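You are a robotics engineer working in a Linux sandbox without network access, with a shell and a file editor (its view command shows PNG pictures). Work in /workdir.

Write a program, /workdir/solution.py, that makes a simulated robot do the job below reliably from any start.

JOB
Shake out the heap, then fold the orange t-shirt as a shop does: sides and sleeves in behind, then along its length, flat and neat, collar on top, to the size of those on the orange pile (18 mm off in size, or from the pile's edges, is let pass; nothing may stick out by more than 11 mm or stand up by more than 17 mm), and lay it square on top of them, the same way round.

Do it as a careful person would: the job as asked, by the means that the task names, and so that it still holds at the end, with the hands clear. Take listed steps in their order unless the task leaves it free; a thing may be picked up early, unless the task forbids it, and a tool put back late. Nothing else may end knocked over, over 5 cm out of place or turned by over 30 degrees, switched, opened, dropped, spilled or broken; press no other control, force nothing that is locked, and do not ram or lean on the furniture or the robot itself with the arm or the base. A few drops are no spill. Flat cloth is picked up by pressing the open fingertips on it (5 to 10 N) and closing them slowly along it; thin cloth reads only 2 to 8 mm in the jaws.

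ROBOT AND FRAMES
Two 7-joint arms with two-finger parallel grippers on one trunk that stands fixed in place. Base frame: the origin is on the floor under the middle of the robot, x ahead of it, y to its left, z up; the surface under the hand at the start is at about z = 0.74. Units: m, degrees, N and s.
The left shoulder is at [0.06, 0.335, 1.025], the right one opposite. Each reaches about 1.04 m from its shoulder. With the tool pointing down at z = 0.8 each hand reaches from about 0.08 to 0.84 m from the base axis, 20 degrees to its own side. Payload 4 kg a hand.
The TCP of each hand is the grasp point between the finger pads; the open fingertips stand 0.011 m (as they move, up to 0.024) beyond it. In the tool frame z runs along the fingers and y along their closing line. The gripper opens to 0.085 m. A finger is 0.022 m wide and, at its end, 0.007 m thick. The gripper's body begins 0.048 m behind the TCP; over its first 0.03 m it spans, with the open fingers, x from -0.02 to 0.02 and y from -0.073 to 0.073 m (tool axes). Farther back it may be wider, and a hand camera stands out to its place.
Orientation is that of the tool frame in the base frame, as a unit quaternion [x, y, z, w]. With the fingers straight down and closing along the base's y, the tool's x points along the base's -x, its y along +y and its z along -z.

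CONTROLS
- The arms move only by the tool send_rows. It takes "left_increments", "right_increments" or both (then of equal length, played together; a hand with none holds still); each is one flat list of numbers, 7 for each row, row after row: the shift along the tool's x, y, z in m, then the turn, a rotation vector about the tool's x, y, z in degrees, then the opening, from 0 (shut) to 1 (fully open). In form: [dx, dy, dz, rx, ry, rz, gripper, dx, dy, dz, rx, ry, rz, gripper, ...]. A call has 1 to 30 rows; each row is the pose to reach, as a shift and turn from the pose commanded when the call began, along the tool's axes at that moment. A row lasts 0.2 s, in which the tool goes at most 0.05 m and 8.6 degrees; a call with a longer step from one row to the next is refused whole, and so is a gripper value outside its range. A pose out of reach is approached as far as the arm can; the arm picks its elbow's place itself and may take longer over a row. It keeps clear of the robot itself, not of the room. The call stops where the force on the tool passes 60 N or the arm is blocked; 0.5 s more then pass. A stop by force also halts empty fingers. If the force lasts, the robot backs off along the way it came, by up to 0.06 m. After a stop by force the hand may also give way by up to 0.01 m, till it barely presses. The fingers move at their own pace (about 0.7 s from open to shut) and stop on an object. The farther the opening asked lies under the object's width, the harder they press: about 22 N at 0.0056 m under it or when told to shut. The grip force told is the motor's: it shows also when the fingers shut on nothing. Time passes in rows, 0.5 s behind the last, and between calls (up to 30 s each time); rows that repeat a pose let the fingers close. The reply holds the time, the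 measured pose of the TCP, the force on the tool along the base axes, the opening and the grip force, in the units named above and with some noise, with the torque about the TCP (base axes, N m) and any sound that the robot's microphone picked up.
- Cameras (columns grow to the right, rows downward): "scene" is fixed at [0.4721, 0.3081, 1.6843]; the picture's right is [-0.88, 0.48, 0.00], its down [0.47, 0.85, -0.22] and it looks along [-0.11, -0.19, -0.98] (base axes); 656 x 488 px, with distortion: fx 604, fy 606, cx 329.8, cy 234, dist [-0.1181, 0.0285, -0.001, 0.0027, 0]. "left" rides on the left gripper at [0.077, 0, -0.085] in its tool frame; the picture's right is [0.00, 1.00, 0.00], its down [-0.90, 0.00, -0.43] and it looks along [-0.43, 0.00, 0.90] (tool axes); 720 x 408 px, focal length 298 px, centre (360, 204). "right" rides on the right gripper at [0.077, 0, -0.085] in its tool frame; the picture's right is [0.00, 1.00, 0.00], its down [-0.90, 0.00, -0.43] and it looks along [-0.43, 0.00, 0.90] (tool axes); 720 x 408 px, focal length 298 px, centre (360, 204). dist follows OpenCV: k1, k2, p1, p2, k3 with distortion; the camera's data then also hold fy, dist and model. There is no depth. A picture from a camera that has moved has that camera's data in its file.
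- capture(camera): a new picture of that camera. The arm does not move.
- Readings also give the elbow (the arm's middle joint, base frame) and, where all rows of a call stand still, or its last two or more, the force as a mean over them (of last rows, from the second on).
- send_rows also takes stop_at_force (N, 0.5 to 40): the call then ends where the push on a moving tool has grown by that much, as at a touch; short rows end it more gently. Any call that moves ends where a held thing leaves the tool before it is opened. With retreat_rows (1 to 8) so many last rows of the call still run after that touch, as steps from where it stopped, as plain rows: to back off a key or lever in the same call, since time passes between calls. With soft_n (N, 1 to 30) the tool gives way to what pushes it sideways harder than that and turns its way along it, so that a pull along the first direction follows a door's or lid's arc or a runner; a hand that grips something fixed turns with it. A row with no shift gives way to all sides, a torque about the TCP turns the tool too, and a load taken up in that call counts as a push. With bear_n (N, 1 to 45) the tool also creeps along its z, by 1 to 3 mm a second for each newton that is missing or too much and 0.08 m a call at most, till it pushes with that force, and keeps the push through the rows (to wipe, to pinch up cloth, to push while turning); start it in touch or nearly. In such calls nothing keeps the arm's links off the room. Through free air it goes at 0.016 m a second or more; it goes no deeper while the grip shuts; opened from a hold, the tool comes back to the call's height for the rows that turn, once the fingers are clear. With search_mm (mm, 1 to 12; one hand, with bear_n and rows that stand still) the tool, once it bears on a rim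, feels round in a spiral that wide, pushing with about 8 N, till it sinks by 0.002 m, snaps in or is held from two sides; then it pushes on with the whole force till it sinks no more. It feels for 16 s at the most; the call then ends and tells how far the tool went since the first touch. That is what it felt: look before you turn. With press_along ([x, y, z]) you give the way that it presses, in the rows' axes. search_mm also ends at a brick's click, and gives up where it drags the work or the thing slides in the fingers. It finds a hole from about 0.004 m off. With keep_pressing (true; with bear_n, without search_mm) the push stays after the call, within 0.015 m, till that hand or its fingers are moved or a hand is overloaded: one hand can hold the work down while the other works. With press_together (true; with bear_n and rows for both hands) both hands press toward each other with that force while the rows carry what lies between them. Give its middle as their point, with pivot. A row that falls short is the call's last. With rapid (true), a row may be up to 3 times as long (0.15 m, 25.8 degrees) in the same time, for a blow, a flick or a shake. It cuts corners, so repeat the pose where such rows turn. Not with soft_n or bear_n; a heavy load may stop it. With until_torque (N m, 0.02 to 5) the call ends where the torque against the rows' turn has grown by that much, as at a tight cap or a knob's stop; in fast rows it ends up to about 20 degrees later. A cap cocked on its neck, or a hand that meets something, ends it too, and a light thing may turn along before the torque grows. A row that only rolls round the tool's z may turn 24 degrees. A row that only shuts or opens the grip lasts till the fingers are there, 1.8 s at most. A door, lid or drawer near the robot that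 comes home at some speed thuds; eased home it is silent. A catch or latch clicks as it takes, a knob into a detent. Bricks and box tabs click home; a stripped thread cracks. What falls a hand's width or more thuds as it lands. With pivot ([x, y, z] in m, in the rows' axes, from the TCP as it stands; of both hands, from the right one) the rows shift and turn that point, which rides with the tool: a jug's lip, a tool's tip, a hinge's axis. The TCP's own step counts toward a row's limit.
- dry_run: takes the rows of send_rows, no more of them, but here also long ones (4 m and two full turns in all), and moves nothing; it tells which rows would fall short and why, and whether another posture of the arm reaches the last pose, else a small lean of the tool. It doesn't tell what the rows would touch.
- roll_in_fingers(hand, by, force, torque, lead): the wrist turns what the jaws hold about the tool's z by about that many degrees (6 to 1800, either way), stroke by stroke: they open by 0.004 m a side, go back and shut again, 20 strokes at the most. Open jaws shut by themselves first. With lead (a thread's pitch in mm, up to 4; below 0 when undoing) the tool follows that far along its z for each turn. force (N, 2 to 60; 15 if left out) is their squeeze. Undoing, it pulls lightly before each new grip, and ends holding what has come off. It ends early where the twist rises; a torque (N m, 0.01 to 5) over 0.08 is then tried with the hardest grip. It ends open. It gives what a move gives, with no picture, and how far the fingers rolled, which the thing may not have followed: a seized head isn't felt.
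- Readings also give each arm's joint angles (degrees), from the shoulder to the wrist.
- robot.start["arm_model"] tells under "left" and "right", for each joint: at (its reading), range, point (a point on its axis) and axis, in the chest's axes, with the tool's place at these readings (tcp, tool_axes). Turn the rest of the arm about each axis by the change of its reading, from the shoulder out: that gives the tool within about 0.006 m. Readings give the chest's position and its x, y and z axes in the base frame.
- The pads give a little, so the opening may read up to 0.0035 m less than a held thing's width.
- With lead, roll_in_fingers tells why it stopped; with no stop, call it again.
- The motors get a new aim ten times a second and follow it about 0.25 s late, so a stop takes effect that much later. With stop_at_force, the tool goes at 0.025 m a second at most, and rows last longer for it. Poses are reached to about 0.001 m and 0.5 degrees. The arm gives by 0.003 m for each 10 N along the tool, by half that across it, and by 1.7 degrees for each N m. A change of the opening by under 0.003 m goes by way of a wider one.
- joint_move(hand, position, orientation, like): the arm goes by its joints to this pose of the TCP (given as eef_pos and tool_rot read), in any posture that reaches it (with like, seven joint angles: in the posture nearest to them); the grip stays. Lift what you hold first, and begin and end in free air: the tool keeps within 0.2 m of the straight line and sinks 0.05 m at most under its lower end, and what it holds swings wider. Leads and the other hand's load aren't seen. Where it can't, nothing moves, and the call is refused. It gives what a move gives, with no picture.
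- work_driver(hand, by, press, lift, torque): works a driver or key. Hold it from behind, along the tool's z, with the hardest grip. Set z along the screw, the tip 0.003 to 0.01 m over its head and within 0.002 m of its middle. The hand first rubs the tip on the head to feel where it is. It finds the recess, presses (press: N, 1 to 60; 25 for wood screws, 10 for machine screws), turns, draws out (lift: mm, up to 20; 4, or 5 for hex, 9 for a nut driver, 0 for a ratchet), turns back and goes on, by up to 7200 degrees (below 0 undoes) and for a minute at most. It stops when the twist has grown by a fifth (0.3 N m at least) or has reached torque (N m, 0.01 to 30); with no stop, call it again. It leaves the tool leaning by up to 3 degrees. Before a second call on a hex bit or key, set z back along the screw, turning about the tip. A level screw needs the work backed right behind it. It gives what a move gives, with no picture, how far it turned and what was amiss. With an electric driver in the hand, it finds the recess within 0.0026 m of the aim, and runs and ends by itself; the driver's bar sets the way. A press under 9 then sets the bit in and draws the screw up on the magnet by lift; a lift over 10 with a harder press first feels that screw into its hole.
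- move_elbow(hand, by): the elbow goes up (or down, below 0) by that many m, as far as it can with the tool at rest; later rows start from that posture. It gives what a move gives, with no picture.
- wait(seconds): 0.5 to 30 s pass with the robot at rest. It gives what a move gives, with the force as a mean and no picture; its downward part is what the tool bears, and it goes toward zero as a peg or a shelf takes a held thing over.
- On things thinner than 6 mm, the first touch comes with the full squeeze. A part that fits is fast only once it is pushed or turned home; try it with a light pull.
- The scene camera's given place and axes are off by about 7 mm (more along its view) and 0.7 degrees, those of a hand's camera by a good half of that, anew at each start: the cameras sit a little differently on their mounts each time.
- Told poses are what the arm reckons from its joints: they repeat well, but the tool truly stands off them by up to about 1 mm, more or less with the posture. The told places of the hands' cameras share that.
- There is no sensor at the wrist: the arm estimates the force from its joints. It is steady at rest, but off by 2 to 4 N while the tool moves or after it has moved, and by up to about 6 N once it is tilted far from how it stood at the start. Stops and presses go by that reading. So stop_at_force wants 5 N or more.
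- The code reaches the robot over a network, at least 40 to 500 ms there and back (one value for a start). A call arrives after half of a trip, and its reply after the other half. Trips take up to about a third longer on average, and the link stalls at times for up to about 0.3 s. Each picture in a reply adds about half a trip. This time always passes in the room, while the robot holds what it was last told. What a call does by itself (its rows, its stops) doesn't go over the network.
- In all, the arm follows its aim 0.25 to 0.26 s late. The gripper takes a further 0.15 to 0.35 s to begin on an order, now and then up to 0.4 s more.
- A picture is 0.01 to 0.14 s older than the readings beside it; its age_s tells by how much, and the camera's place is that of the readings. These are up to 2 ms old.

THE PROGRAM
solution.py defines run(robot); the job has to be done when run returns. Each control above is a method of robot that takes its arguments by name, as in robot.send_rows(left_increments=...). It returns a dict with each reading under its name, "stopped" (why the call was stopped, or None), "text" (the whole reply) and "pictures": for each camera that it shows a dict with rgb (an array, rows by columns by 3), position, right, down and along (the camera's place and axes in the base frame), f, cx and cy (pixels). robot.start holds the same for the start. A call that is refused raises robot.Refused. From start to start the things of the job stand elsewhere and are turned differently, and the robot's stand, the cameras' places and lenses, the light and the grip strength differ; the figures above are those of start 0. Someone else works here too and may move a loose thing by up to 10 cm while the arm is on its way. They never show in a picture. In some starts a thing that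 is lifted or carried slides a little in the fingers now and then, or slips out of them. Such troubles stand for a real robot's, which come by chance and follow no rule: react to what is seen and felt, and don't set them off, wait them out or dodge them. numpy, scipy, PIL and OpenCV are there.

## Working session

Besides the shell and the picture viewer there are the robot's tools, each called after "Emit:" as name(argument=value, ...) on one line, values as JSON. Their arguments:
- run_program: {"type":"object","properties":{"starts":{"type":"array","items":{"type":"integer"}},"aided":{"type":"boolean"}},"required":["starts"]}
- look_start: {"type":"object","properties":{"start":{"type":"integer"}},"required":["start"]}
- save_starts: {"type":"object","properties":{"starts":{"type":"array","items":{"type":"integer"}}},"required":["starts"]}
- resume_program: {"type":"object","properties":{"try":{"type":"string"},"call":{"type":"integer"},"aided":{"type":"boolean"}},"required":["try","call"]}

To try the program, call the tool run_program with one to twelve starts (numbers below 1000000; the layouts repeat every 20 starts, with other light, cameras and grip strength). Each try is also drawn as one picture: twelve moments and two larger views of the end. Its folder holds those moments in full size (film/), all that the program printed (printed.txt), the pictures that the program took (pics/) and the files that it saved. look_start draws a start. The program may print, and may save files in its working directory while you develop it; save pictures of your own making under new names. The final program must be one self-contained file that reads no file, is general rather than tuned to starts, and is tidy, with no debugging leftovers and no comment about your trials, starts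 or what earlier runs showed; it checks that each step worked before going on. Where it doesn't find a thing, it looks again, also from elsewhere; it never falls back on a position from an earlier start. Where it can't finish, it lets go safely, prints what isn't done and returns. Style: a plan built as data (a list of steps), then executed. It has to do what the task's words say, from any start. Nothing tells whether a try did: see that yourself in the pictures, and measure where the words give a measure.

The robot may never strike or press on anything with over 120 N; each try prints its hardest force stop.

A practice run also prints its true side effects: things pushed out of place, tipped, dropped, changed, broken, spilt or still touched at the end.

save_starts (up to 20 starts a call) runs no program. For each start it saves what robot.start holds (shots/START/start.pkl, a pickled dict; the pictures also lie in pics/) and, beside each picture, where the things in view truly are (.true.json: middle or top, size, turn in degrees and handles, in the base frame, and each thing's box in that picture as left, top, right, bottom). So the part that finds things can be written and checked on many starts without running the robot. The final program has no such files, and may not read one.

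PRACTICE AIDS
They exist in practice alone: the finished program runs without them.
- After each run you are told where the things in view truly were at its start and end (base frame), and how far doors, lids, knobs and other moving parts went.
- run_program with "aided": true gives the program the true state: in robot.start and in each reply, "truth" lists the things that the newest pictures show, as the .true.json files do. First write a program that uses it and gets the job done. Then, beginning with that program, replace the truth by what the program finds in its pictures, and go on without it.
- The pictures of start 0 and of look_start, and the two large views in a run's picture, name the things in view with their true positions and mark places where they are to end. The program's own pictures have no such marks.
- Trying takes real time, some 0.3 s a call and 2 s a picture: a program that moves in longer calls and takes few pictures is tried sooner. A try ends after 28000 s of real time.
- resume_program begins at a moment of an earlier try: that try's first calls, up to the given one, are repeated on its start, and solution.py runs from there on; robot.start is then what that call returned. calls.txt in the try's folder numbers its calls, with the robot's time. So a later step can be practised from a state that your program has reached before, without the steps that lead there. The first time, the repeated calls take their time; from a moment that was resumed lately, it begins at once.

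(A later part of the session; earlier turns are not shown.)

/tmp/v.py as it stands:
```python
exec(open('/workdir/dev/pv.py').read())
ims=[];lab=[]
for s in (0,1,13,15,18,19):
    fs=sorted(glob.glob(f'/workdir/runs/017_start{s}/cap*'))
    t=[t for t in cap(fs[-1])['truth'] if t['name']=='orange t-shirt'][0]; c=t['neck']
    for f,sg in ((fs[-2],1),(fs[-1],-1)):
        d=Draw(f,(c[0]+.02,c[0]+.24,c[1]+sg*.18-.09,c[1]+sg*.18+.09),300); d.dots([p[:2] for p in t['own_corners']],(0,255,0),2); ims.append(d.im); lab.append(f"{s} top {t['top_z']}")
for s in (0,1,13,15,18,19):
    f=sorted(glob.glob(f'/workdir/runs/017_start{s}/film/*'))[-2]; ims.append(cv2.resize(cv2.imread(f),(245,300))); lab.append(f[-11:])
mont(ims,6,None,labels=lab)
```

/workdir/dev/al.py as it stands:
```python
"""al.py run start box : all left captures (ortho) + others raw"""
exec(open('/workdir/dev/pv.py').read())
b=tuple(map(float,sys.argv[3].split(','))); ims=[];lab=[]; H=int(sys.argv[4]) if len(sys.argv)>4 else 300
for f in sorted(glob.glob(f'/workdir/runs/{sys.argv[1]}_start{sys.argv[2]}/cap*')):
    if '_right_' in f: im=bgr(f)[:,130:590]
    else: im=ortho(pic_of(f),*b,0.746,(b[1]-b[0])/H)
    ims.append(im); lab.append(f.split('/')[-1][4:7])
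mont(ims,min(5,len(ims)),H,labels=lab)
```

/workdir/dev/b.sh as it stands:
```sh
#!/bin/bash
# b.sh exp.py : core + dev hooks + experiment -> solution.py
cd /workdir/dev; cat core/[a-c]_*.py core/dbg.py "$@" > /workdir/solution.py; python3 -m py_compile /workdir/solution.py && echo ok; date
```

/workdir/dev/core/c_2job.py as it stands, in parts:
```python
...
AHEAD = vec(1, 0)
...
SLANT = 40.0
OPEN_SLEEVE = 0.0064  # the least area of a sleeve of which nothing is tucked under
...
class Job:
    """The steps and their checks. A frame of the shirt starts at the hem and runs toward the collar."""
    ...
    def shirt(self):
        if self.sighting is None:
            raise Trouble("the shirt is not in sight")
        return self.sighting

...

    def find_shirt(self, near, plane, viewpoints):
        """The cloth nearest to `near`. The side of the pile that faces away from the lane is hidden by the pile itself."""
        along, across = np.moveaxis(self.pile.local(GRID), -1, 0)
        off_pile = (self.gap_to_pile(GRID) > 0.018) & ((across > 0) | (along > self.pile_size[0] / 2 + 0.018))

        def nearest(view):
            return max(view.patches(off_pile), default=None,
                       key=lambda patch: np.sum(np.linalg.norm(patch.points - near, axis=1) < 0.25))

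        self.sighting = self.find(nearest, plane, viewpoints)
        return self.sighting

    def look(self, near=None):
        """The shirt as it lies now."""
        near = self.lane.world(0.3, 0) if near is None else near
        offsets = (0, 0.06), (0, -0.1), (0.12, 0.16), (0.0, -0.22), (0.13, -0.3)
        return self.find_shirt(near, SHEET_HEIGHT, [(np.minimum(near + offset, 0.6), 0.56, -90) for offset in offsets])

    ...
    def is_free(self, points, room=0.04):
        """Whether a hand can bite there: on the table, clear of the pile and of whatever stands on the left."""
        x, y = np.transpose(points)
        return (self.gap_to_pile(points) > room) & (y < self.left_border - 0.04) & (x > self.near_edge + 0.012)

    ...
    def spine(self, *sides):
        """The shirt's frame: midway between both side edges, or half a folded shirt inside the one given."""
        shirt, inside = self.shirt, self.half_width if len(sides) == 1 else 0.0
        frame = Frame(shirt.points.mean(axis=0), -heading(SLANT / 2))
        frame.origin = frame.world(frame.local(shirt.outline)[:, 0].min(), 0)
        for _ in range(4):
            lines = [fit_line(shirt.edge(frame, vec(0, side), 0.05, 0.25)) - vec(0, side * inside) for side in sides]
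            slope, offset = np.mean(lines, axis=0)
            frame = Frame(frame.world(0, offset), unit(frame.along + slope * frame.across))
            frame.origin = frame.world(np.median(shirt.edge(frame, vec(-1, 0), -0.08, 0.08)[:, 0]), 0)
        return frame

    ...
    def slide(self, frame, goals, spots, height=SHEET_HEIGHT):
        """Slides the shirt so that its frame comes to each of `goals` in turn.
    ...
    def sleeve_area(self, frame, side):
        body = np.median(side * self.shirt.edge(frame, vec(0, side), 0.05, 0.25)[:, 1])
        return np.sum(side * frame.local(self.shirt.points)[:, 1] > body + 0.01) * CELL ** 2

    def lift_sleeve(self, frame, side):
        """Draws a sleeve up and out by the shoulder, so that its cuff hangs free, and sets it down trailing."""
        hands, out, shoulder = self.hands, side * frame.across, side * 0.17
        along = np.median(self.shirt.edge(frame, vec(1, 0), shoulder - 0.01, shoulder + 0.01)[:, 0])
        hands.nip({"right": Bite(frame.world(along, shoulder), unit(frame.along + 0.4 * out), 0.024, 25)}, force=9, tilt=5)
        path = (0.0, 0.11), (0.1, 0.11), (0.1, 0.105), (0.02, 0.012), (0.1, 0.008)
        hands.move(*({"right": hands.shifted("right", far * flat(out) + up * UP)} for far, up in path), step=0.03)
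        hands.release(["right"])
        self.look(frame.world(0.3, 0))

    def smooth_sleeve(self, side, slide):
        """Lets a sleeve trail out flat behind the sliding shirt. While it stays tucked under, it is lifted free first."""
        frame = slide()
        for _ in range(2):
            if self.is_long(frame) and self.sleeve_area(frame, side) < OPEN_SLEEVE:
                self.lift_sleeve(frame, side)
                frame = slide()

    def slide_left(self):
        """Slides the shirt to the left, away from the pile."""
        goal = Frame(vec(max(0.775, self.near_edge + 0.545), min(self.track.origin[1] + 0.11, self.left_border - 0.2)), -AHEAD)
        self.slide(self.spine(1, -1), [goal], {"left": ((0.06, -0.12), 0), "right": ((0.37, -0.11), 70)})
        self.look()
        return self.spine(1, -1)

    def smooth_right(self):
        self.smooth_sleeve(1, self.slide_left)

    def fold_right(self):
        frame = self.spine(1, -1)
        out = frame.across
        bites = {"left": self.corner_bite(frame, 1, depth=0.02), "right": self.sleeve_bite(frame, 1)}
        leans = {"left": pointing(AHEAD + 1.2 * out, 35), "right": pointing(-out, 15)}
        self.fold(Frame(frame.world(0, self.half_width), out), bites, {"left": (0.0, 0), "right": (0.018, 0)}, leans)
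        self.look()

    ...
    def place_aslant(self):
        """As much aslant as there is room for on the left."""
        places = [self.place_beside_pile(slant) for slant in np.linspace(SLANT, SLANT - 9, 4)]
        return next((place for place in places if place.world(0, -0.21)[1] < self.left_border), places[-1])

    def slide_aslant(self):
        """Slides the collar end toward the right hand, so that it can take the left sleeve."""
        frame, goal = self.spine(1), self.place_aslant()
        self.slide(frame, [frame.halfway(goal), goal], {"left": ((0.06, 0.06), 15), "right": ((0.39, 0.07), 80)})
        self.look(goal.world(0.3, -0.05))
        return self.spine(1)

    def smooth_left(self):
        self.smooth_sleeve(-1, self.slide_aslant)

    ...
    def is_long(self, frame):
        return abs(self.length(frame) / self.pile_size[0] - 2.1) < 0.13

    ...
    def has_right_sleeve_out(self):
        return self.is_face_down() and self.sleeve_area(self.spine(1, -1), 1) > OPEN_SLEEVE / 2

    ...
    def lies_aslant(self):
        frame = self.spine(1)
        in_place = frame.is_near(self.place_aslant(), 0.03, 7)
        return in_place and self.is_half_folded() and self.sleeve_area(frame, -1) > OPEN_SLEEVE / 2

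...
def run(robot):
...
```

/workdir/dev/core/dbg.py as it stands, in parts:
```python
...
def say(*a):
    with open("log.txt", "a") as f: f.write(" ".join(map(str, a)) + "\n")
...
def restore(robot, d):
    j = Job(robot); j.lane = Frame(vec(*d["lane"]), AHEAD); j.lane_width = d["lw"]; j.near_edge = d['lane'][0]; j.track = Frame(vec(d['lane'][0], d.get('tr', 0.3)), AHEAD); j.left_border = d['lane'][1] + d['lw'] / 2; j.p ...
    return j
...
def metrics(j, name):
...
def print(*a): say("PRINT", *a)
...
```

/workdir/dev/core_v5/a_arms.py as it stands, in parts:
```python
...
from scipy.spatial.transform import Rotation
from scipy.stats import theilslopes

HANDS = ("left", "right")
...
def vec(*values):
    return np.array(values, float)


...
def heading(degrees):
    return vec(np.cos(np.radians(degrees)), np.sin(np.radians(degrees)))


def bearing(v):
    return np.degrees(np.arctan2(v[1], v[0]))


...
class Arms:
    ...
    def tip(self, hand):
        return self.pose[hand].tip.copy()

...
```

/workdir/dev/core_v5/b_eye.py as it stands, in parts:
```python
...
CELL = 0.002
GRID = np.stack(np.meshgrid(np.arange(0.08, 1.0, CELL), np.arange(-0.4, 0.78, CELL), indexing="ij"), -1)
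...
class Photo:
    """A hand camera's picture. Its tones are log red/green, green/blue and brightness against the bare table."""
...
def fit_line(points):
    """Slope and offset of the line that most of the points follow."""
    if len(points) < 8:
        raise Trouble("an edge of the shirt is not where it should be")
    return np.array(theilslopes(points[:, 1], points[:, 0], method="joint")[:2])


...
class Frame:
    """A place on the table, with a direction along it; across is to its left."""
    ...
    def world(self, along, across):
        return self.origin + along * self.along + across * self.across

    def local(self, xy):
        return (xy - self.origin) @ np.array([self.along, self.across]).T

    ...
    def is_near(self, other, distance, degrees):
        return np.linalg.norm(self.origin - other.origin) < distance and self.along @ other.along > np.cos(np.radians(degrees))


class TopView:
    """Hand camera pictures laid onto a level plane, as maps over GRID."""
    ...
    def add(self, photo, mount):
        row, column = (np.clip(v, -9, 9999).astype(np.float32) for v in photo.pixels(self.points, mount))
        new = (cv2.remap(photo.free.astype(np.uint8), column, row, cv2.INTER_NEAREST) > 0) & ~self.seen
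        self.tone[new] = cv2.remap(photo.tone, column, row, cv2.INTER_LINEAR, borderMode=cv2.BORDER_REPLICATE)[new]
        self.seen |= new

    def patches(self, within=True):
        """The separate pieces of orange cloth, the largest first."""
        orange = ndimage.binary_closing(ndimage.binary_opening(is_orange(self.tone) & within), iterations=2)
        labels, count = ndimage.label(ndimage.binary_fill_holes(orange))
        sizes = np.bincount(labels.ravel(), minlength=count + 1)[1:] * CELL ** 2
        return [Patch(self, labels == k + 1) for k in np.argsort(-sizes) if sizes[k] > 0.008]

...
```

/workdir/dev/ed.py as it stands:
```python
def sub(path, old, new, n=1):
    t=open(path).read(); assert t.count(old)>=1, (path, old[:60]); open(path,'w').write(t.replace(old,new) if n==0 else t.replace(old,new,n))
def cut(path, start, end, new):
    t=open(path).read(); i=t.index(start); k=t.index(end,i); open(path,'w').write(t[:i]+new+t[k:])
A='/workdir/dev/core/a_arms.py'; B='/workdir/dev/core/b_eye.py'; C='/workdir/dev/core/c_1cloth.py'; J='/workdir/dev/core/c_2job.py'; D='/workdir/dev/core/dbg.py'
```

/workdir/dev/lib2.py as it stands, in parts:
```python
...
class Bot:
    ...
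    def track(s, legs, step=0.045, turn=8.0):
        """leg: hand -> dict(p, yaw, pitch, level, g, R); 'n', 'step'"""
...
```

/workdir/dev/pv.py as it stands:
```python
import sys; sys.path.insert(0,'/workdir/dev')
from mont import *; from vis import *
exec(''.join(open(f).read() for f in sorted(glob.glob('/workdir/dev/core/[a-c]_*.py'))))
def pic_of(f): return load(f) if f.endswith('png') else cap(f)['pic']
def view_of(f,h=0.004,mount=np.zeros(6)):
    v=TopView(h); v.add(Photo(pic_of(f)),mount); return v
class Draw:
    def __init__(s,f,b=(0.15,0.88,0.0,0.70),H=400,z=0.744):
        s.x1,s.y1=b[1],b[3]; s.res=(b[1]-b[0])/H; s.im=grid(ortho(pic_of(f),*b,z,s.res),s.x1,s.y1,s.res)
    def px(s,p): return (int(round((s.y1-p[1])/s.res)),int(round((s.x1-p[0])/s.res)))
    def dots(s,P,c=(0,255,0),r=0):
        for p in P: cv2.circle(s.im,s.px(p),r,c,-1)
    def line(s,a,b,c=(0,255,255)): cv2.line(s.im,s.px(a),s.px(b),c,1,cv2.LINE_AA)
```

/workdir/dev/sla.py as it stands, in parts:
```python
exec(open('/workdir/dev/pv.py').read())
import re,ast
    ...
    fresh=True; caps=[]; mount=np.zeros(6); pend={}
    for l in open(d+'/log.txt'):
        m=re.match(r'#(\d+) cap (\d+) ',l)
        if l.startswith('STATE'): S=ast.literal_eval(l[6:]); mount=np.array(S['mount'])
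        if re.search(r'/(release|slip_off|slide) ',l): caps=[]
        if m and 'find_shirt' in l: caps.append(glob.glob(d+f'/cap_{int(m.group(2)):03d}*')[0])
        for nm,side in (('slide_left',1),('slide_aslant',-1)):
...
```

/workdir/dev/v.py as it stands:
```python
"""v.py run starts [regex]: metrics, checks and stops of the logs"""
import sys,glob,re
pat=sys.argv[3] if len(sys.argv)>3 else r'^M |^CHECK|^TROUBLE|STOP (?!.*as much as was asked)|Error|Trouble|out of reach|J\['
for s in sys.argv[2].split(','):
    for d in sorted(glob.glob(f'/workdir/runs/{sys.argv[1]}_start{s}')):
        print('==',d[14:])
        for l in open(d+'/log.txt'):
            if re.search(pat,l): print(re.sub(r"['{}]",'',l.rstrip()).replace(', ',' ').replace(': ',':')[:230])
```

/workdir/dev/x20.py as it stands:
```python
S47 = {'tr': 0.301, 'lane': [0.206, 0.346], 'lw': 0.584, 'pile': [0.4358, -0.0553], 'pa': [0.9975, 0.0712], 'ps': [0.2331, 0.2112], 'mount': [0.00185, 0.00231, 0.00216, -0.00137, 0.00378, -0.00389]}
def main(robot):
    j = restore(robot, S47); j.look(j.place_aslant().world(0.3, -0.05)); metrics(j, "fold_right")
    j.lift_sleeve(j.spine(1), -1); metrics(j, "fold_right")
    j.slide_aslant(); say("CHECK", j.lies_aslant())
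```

View /workdir/tmp/a.jpg

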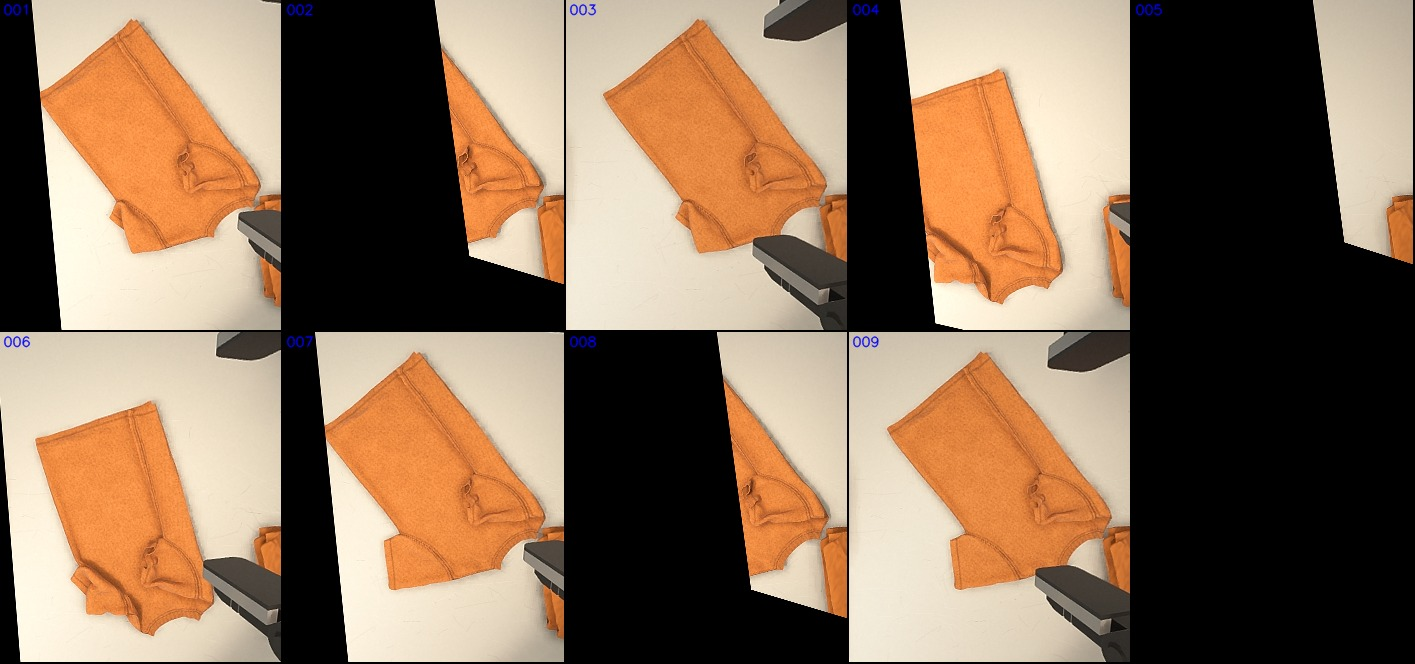

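```bash
cd /workdir/dev
cat > x21.py <<'EOF'
S112 = {'tr': 0.337, 'lane': [0.21, 0.365], 'lw': 0.526, 'pile': [0.4108, -0.0546], 'pa': [0.8944, 0.4472], 'ps': [0.2372, 0.2113], 'mount': [-0.00251, -0.00218, 0.00547, 0.00881, 0.00064, -0.00055]}
def main(robot):
    j = restore(robot, S112); j.look(); metrics(j, "turn_face_down")
    j.smooth_right(); say("CHECK", j.has_right_sleeve_out())
EOF
sh b.sh x21.py
```

```text
ok
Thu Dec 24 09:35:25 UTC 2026
```

Emit:
resume_program(try="055_start112", call=97, aided=true)

```text
start 112: the program ran to its end; ended at 323 s after 46 calls; force stops 0; side effects: none; picture: runs/061_start112/film.png
truly, at the start (base frame, m): orange t-shirt middle [0.444, 0.322, 0.776], its own corners (two of the hem, then the upper outer ends) [[0.371, 0.326, 0.743], [0.456, 0.344, 0.76], [0.459, 0.221, 0.741], [0.39, 0.399, 0.741]], the middle of its top edge [0.537, 0.274, 0.742], 17% lying open; folded orange t-shirt middle [0.414, -0.053, 0.771], turned -63.0 degrees; folded orange t-shirt middle [0.42, -0.045, 0.75], turned -65.0 degrees
truly, at the end (base frame, m): orange t-shirt middle [0.538, 0.419, 0.744], its own corners (two of the hem, then the upper outer ends) [[0.788, 0.594, 0.743], [0.778, 0.26, 0.751], [0.409, 0.167, 0.752], [0.388, 0.627, 0.747]], the middle of its top edge [0.332, 0.421, 0.742], 91% lying open; shirt tub middle [0.64, -0.355, 0.775], turned 0.0 degrees; folded orange t-shirt middle [0.414, -0.053, 0.771], turned -63.0 degrees; folded orange t-shirt middle [0.42, -0.045, 0.75], turned -65.0 degrees
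```

```bash
cd /workdir/dev; python3 v.py 061 112 '^M |Err|Trouble|lift_sleeve/[nr]|CHECK|STOP'; python3 al.py 061 112 0.2,0.82,0.0,0.68 300
```

```text
== 061_start112
M turn_face_down o:[772 339] b:-0.0 L:478 let:0 1:[165 169 169 203 169 221] -1:[171 169 171 222 152 239] area:[31 47] hem:[-8 0 2]
M slide_left o:[776 427] b:-0.0 L:474 let:0 1:[171 173 169 205 163 221] -1:[171 173 175 213 154 223] area:[26 26] hem:[-10 0 4]
#16 r46 t251 lift_sleeve/nip/pinch R[0.37 0.267 0.765] w2.9 F10
#18 r69 t257 smooth_sleeve/lift_sleeve/release R[0.341 0.154 0.86] w38.9 F2
M slide_left o:[778 424] b:0.3 L:474 let:0 1:[168 172 173 245 159 260] -1:[174 172 173 218 134 218] area:[62 39] hem:[-8 0 4]
#32 r118 t290 lift_sleeve/nip/pinch R[0.377 0.262 0.766] w2.4 F10
#34 r144 t296 smooth_sleeve/lift_sleeve/release R[0.35 0.148 0.86] w37.9 F3
M slide_left o:[782 427] b:1.4 L:472 let:0 1:[171 172 169 242 154 256] -1:[173 172 171 219 112 222] area:[61 42] hem:[-12 0 4]
CHECK True
```

View /workdir/tmp/a.jpg

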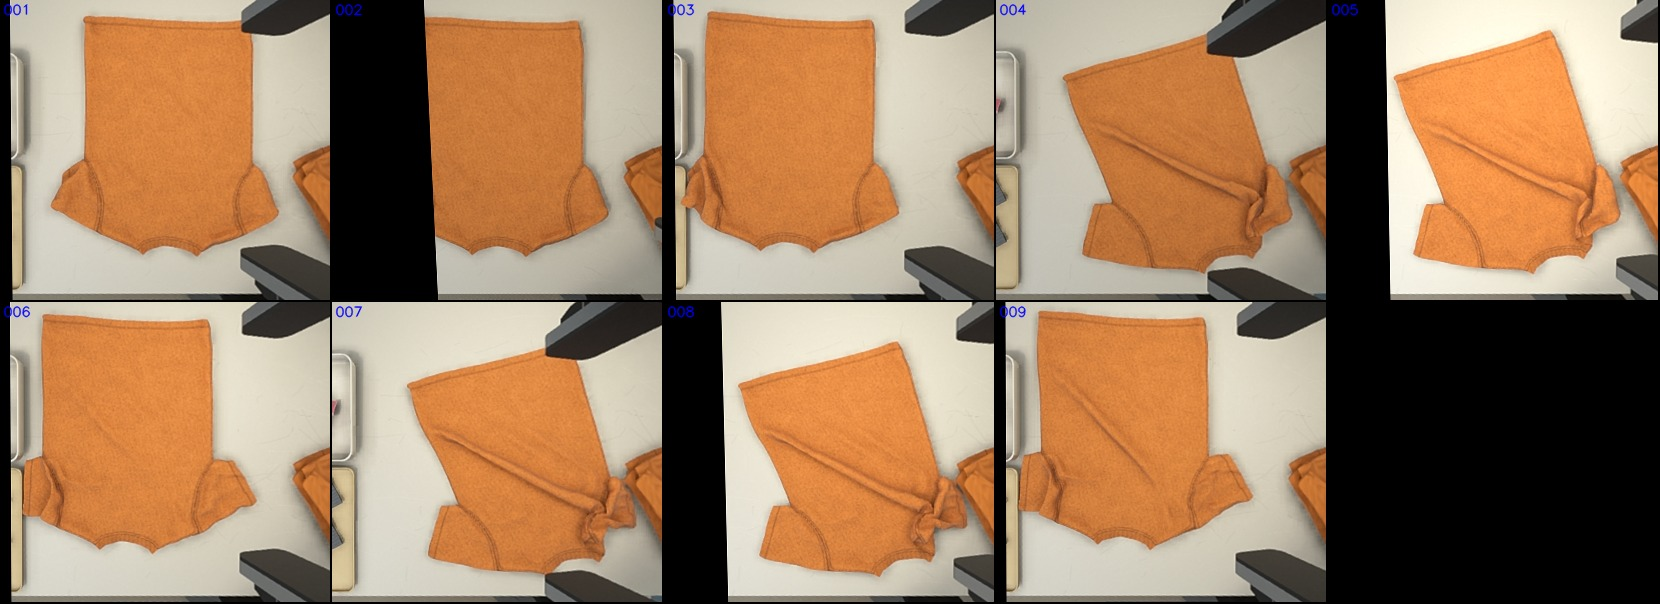

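```bash
cd /workdir/dev; python3 - <<'EOF'
from ed import *
sub(J,"path = (0.0, 0.11), (0.1, 0.11), (0.1, 0.105), (0.02, 0.012), (0.1, 0.008)","path = (0.0, 0.11), (0.08, 0.11), (0.08, 0.105), (0.0, 0.012), (0.055, 0.008)")
cut(J,"    def smooth_sleeve(self","    def slide_left(",'''    def smooth_sleeve(self, side, slide):
        """Lets a sleeve trail out flat behind the sliding shirt. One that stays tucked under is lifted free first."""
        frame = slide()
        if self.is_long(frame) and self.sleeve_area(frame, side) < OPEN_SLEEVE:
            self.lift_sleeve(frame, side)
            slide()

''')
EOF
cat x21.py x20.py | grep "^S" > x22.py; cat >> x22.py <<'EOF'
def main(robot):
    if robot.start["t"] > 210:
        j = restore(robot, S112); j.look(); metrics(j, "turn_face_down")
        j.smooth_right(); say("CHECK", j.has_right_sleeve_out())
        j.fold_right(); metrics(j, "fold_right"); j.smooth_left()
    else:
        j = restore(robot, S47); j.look(j.place_aslant().world(0.3, -0.05)); metrics(j, "fold_right")
        j.lift_sleeve(j.spine(1), -1); metrics(j, "fold_right")
        j.slide_aslant(); say("CHECK", j.lies_aslant())
EOF
sh b.sh x22.py; sed -n 95p ../runs/052_start47/calls.txt
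```

```text
ok
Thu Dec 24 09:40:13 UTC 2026
95 202.2 s capture
```

Emit:
resume_program(try="055_start112", call=97, aided=true)

```text
start 112: the program ran to its end; ended at 290 s after 31 calls; force stops 0; side effects: club tee is still touched; picture: runs/062_start112/film.png
truly, at the start (base frame, m): orange t-shirt middle [0.444, 0.322, 0.776], its own corners (two of the hem, then the upper outer ends) [[0.371, 0.326, 0.743], [0.456, 0.344, 0.76], [0.459, 0.221, 0.741], [0.39, 0.399, 0.741]], the middle of its top edge [0.537, 0.274, 0.742], 17% lying open; folded orange t-shirt middle [0.414, -0.053, 0.771], turned -63.0 degrees; folded orange t-shirt middle [0.42, -0.045, 0.75], turned -65.0 degrees
truly, at the end (base frame, m): orange t-shirt middle [0.53, 0.426, 0.745], its own corners (two of the hem, then the upper outer ends) [[0.788, 0.587, 0.742], [0.764, 0.288, 0.753], [0.391, 0.176, 0.749], [0.392, 0.631, 0.757]], the middle of its top edge [0.324, 0.434, 0.742], 89% lying open; pink wiping cloth middle [0.575, 0.759, 0.766], its own corners [[0.61, 0.67, 0.754], [0.599, 0.741, 0.745], [0.541, 0.881, 0.786], [0.613, 0.7, 0.777]], 24% lying open; washing tray middle [0.595, 0.813, 0.757], turned -90.0 degrees
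EXC Trouble('the right hand cannot reach [0.64 0.46 0.76]')
```

Emit:
resume_program(try="052_start47", call=95, aided=true)

```text
start 47: the program ran to its end; ended at 253 s after 28 calls; force stops 0; side effects: none; picture: runs/063_start47/film.png
truly, at the start (base frame, m): orange t-shirt middle [0.444, 0.322, 0.776], its own corners (two of the hem, then the upper outer ends) [[0.371, 0.326, 0.743], [0.456, 0.344, 0.76], [0.459, 0.221, 0.741], [0.39, 0.399, 0.741]], the middle of its top edge [0.537, 0.274, 0.742], 17% lying open; folded orange t-shirt middle [0.433, -0.058, 0.771], turned -85.0 degrees; folded orange t-shirt middle [0.445, -0.05, 0.75], turned -88.0 degrees
truly, at the end (base frame, m): orange t-shirt middle [0.655, 0.267, 0.745], its own corners (two of the hem, then the upper outer ends) [[0.77, 0.533, 0.742], [0.902, 0.353, 0.754], [0.563, 0.207, 0.761], [0.416, 0.38, 0.75]], the middle of its top edge [0.502, 0.114, 0.742], 77% lying open; folded orange t-shirt middle [0.433, -0.058, 0.771], turned -85.0 degrees; shirt tub middle [0.64, -0.355, 0.775], turned 0.0 degrees; folded orange t-shirt middle [0.445, -0.05, 0.75], turned -88.0 degrees
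```

```bash
cd /workdir/dev; python3 v.py 062 112 '^M |Err|Trouble|CHECK|STOP'; python3 v.py 063 47 '^M |Err|Trouble|CHECK|STOP'; python3 al.py 063 47 0.2,0.98,0.0,0.68 260; cp ../tmp/a.jpg ../tmp/b.jpg; python3 al.py 062 112 0.2,0.98,0.0,0.68 260; python3 -c "
import cv2,numpy as np
a,b=cv2.imread('/workdir/tmp/a.jpg'),cv2.imread('/workdir/tmp/b.jpg'); cv2.imwrite('/workdir/tmp/a.jpg',np.vstack([a,b]))"
```

```text
== 062_start112
M turn_face_down o:[772 339] b:-0.0 L:478 let:0 1:[165 169 169 203 169 221] -1:[171 169 171 222 152 239] area:[31 47] hem:[-8 0 2]
M slide_left o:[776 426] b:-0.5 L:476 let:0 1:[171 172 171 205 163 222] -1:[171 173 174 211 154 223] area:[29 26] hem:[-9 0 3]
M slide_left o:[764 569] b:37.1 L:533 let:0 1:[72 181 212 140 110 250] -1:[59 134 282 236 158 283] area:[18 193] hem:[64 -34 39]
CHECK False
    raise Trouble(f"the hand hand cannot reach np.round(tip 2)")
<run_path>.Trouble:the right hand cannot reach [0.64 0.46 0.76]
== 063_start47
M fold_right o:[877 401] b:38.2 L:483 let:0 1:[106 106 105 102 103 108] -1:[174 175 174 204 178 218] area:[0 27] hem:[2 0 -3]
M fold_right o:[823 384] b:24.6 L:488 let:0 1:[105 107 104 99 98 108] -1:[172 175 175 192 92 199] area:[0 5] hem:[3 0 -4]
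M slide_aslant o:[876 401] b:38.5 L:486 let:0 1:[106 107 104 101 100 108] -1:[174 176 175 258 170 273] area:[0 80] hem:[2 0 -4]
CHECK True
```

View /workdir/tmp/a.jpg

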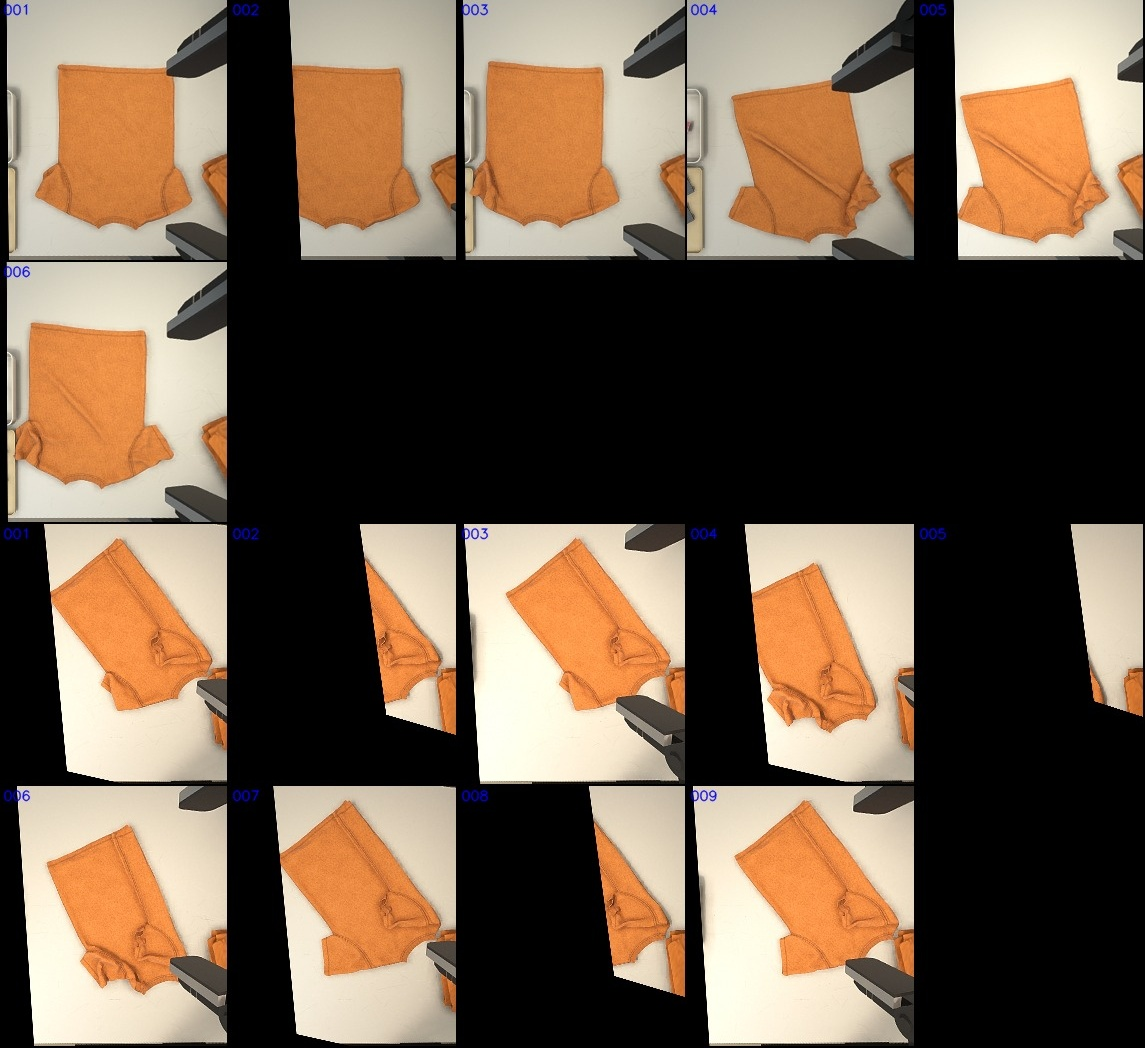

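```bash
cd /workdir/dev; python3 - <<'EOF'
from ed import *
sub(J,'''        frame = Frame(shirt.points.mean(axis=0), -heading(SLANT / 2))
        frame.origin = frame.world(frame.local(shirt.outline)[:, 0].min(), 0)
''','''        hemward = max((heading(slant) for slant in np.arange(-20, SLANT + 15, 2)),
                      key=lambda way: np.sum((shirt.tip(way) - shirt.outline) @ way < 0.015))
        frame = Frame(shirt.points.mean(axis=0), -hemward)
        frame.origin = frame.world(frame.local(shirt.outline)[:, 0].min(), 0)
''')
cut(J,"    def slide_left(self):","    def smooth_right",'''    def slide_left(self):
        """Slides the shirt to the left, away from the pile. The hands part a little, which draws out a wrinkle between them."""
        place = vec(max(0.77, self.near_edge + 0.54), min(self.track.origin[1] + 0.11, self.left_border - 0.2))
        self.slide(self.spine(1, -1), [Frame(place, -1.025 * AHEAD)], {"left": ((0.06, -0.12), 0), "right": ((0.37, -0.11), 70)})
        self.look()
        return self.spine(1, -1)

''')
EOF
cat > spn.py <<'EOF'
"""new spine against the logged ones"""
exec(open('/workdir/dev/pv.py').read())
import re,ast
n=0
for d in sorted(glob.glob('/workdir/runs/05[24589]_start*')+glob.glob('/workdir/runs/06*_start*')):
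    caps=[]; mount=np.zeros(6)
    for l in open(d+'/log.txt'):
        m=re.match(r'#(\d+) cap (\d+) ',l)
        if l.startswith('STATE'): S=ast.literal_eval(l[6:]); mount=np.array(S['mount'])
        if re.search(r'/(release|slip_off|slide) ',l): caps=[]
        if m and 'find_shirt' in l: caps.append(glob.glob(d+f'/cap_{int(m.group(2)):03d}*')[0])
        if re.match('M (lay_flat|slide_left|fold_right|slide_aslant|fold_left|slide_straight) ',l) and caps:
            nm=l.split()[1]; D=ast.literal_eval(l.split(' ',2)[2])
            if 'o' not in D: continue
            v=TopView(0.004)
            for f in caps[:3]: v.add(Photo(pic_of(f)),mount)
            fr=Frame(np.array(D['o'])/1000,-heading(D['b'])); j=Job.__new__(Job); j.pile_size=vec(.233,.21)
            j.sighting=max(v.patches(GRID[...,1]>0.0),key=lambda p:np.sum(np.linalg.norm(p.points-fr.world(.2,0),axis=1)<.2)); n+=1
            try: f=j.spine(1) if nm in('fold_right','slide_aslant') else j.spine(1,-1)
            except Trouble as e: print(d[-12:],nm,'EXC'); continue
            if not f.is_near(fr,0.007,1.3): print(d[-12:],nm,D['o'],D['b'],'->',(f.origin*1000).round(),round(bearing(-f.along),1),'L',D['L'])
print(n)
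EOF
time python3 spn.py; sh b.sh x22.py
```

```text
058_start112 slide_left [772, 428] -0.0 -> [778. 419.] -0.4 L 474
058_start112 slide_left [722, 426] 1.8 -> [726. 419.] 1.7 L 476
061_start112 slide_left [776, 427] -0.0 -> [780. 419.] -0.5 L 474
061_start112 slide_left [782, 427] 1.4 -> [788. 421.] 1.4 L 472
062_start112 slide_left [776, 426] -0.5 -> [780. 419.] -0.7 L 476
062_start112 slide_left [764, 569] 37.1 -> [780. 417.] -0.8 L 533
287
ok
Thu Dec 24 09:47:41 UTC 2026
scipy/stats/_stats_mstats_common.py:176: RuntimeWarning: invalid value encountered in sqrt
  sigma = np.sqrt(sigsq)

real	0m46.203s
user	0m41.965s
sys	0m3.544s
```

Emit:
resume_program(try="055_start112", call=97, aided=true)

```text
start 112: the program ran to its end; ended at 334 s after 49 calls; force stops 0; side effects: none; picture: runs/064_start112/film.png
truly, at the start (base frame, m): orange t-shirt middle [0.444, 0.322, 0.776], its own corners (two of the hem, then the upper outer ends) [[0.371, 0.326, 0.743], [0.456, 0.344, 0.76], [0.459, 0.221, 0.741], [0.39, 0.399, 0.741]], the middle of its top edge [0.537, 0.274, 0.742], 17% lying open; folded orange t-shirt middle [0.414, -0.053, 0.771], turned -63.0 degrees; folded orange t-shirt middle [0.42, -0.045, 0.75], turned -65.0 degrees
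truly, at the end (base frame, m): orange t-shirt middle [0.66, 0.266, 0.745], its own corners (two of the hem, then the upper outer ends) [[0.768, 0.535, 0.745], [0.902, 0.361, 0.754], [0.59, 0.169, 0.757], [0.422, 0.38, 0.747]], the middle of its top edge [0.514, 0.112, 0.742], 77% lying open; shirt tub middle [0.64, -0.355, 0.775], turned 0.0 degrees; folded orange t-shirt middle [0.414, -0.053, 0.771], turned -63.0 degrees; folded orange t-shirt middle [0.42, -0.045, 0.75], turned -65.0 degrees
```

```bash
cd /workdir/dev; python3 v.py 064 112 '^M |Err|Trouble|CHECK|STOP'; python3 al.py 064 112 0.2,0.98,0.0,0.68 330
```

```text
== 064_start112
M turn_face_down o:[772 339] b:0.0 L:478 let:0 1:[165 169 169 203 169 221] -1:[171 169 171 222 152 239] area:[31 47] hem:[-8 0 2]
M slide_left o:[764 432] b:-0.0 L:474 let:0 1:[170 172 170 207 160 224] -1:[170 172 174 207 156 218] area:[30 22] hem:[-10 0 4]
M slide_left o:[772 427] b:0.0 L:474 let:0 1:[169 171 173 235 160 239] -1:[173 173 173 209 144 215] area:[50 28] hem:[-10 0 4]
CHECK True
M fold_right o:[778 429] b:1.2 L:483 let:0 1:[105 107 106 102 99 108] -1:[169 172 176 214 154 221] area:[0 36] hem:[-8 0 2]
M slide_aslant o:[877 402] b:39.0 L:483 let:0 1:[104 107 106 103 103 108] -1:[174 175 177 265 168 272] area:[0 81] hem:[-6 0 0]
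```

View /workdir/tmp/a.jpg

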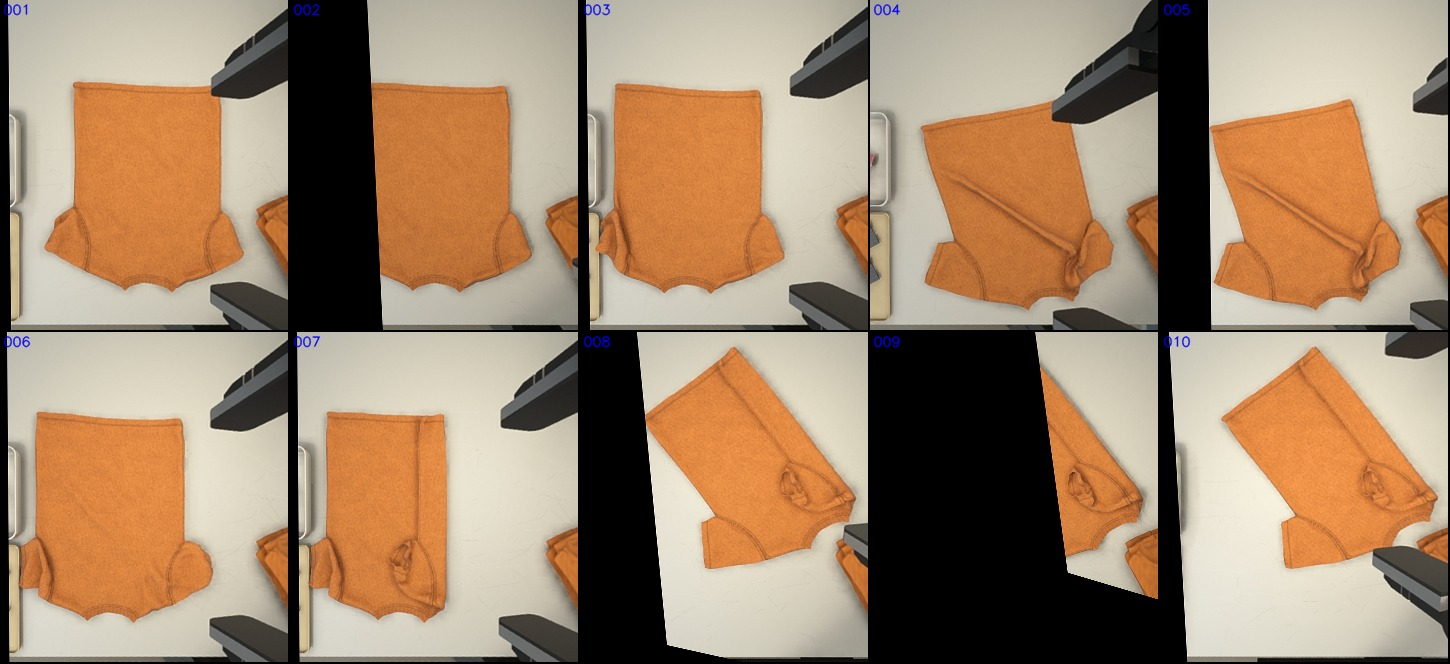

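```bash
cd /workdir/dev; python3 - <<'EOF'
from ed import *
sub(J,"path = (0.0, 0.11), (0.08, 0.11), (0.08, 0.105), (0.0, 0.012), (0.055, 0.008)","path = (0.0, 0.13), (0.08, 0.13), (0.08, 0.11), (0.025, 0.07), (0.0, 0.012), (0.04, 0.008)")
cut(J,"    def smooth_sleeve(self","    def slide_left(",'''    def smooth_sleeve(self, side, slide):
        """Lets a sleeve trail out flat behind the sliding shirt. While it stays tucked under, it is lifted free first."""
        frame = slide()
        for enough in OPEN_SLEEVE, 0.9 * OPEN_SLEEVE:
            if self.is_long(frame) and self.sleeve_area(frame, side) < enough:
                self.lift_sleeve(frame, side)
                frame = slide()

''')
sub(A,"from scipy.stats import theilslopes\n","")
sub(B,'''    return np.array(theilslopes(points[:, 1], points[:, 0], method="joint")[:2])
''','''    run, rise = (points[:, None] - points).reshape(-1, 2).T
    slope = np.median(rise[run > CELL] / run[run > CELL])
    return vec(slope, np.median(points[:, 1] - slope * points[:, 0]))
''')
EOF
python3 spn.py; sed -i 's/^        j.fold_right(); metrics.*$//' x22.py; sh b.sh x22.py
```

```text
058_start112 slide_left [772, 428] -0.0 -> [778. 419.] -0.4 L 474
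058_start112 slide_left [722, 426] 1.8 -> [726. 419.] 1.7 L 476
061_start112 slide_left [776, 427] -0.0 -> [780. 419.] -0.5 L 474
061_start112 slide_left [782, 427] 1.4 -> [788. 421.] 1.4 L 472
062_start112 slide_left [776, 426] -0.5 -> [780. 419.] -0.7 L 476
062_start112 slide_left [764, 569] 37.1 -> [780. 417.] -0.8 L 533
064_start112 slide_left [764, 432] -0.0 -> [770. 426.] -0.0 L 474
064_start112 slide_left [772, 427] 0.0 -> [776. 421.] 0.0 L 474
064_start112 fold_right [778, 429] 1.2 -> [784. 418.] 0.0 L 483
064_start112 slide_aslant [877, 402] 39.0 -> [881. 395.] 39.1 L 483
291
ok
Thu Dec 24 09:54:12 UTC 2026
```

Emit:
resume_program(try="055_start112", call=97, aided=true)

```text
start 112: the program ran to its end; ended at 284 s after 29 calls; force stops 0; side effects: none; picture: runs/065_start112/film.png
truly, at the start (base frame, m): orange t-shirt middle [0.444, 0.322, 0.776], its own corners (two of the hem, then the upper outer ends) [[0.371, 0.326, 0.743], [0.456, 0.344, 0.76], [0.459, 0.221, 0.741], [0.39, 0.399, 0.741]], the middle of its top edge [0.537, 0.274, 0.742], 17% lying open; folded orange t-shirt middle [0.414, -0.053, 0.771], turned -63.0 degrees; folded orange t-shirt middle [0.42, -0.045, 0.75], turned -65.0 degrees
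truly, at the end (base frame, m): orange t-shirt middle [0.521, 0.427, 0.745], its own corners (two of the hem, then the upper outer ends) [[0.78, 0.593, 0.743], [0.757, 0.26, 0.751], [0.382, 0.178, 0.747], [0.382, 0.631, 0.755]], the middle of its top edge [0.315, 0.432, 0.742], 91% lying open; folded orange t-shirt middle [0.414, -0.053, 0.771], turned -63.0 degrees; shirt tub middle [0.64, -0.355, 0.775], turned 0.0 degrees; folded orange t-shirt middle [0.42, -0.045, 0.75], turned -65.0 degrees
```

Emit:
resume_program(try="052_start47", call=95, aided=true)

```text
start 47: the program ran to its end; ended at 256 s after 30 calls; force stops 0; side effects: none; picture: runs/066_start47/film.png
truly, at the start (base frame, m): orange t-shirt middle [0.444, 0.322, 0.776], its own corners (two of the hem, then the upper outer ends) [[0.371, 0.326, 0.743], [0.456, 0.344, 0.76], [0.459, 0.221, 0.741], [0.39, 0.399, 0.741]], the middle of its top edge [0.537, 0.274, 0.742], 17% lying open; folded orange t-shirt middle [0.433, -0.058, 0.771], turned -85.0 degrees; folded orange t-shirt middle [0.445, -0.05, 0.75], turned -88.0 degrees
truly, at the end (base frame, m): orange t-shirt middle [0.659, 0.26, 0.746], its own corners (two of the hem, then the upper outer ends) [[0.767, 0.532, 0.742], [0.902, 0.352, 0.754], [0.563, 0.205, 0.754], [0.425, 0.315, 0.743]], the middle of its top edge [0.504, 0.111, 0.742], 73% lying open; folded orange t-shirt middle [0.433, -0.058, 0.771], turned -85.0 degrees; shirt tub middle [0.64, -0.355, 0.775], turned 0.0 degrees; folded orange t-shirt middle [0.445, -0.05, 0.75], turned -88.0 degrees
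```

```bash
cd /workdir/dev; python3 v.py 065 112 '^M |Err|Trouble|CHECK|STOP'; python3 v.py 066 47 '^M |Err|Trouble|CHECK|STOP'; python3 al.py 066 47 0.2,0.98,0.0,0.68 260; cp ../tmp/a.jpg ../tmp/b.jpg; python3 al.py 065 112 0.2,0.98,0.0,0.68 260; python3 -c "
import cv2,numpy as np
a,b=cv2.imread('/workdir/tmp/a.jpg'),cv2.imread('/workdir/tmp/b.jpg'); cv2.imwrite('/workdir/tmp/a.jpg',np.vstack([a,b]))"
```

```text
== 065_start112
M turn_face_down o:[772 339] b:-0.0 L:478 let:0 1:[165 169 169 204 169 221] -1:[171 169 171 222 152 239] area:[32 47] hem:[-8 0 2]
M slide_left o:[765 432] b:-0.0 L:475 let:0 1:[169 171 169 206 159 221] -1:[170 170 174 208 150 220] area:[29 25] hem:[-11 1 5]
M slide_left o:[768 426] b:-1.0 L:471 let:0 1:[170 172 168 243 156 256] -1:[174 172 172 202 130 212] area:[62 25] hem:[-11 0 5]
CHECK True
== 066_start47
M fold_right o:[876 401] b:38.3 L:483 let:0 1:[106 106 105 102 103 108] -1:[174 176 175 204 177 218] area:[0 28] hem:[2 0 -4]
M fold_right o:[816 379] b:20.7 L:489 let:0 1:[105 107 104 100 100 108] -1:[172 171 161 156 75 173] area:[0 0] hem:[4 0 -4]
M slide_aslant o:[875 401] b:39.2 L:479 let:0 1:[106 106 104 100 98 108] -1:[175 176 173 215 93 224] area:[0 34] hem:[3 0 -3]
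CHECK True
```

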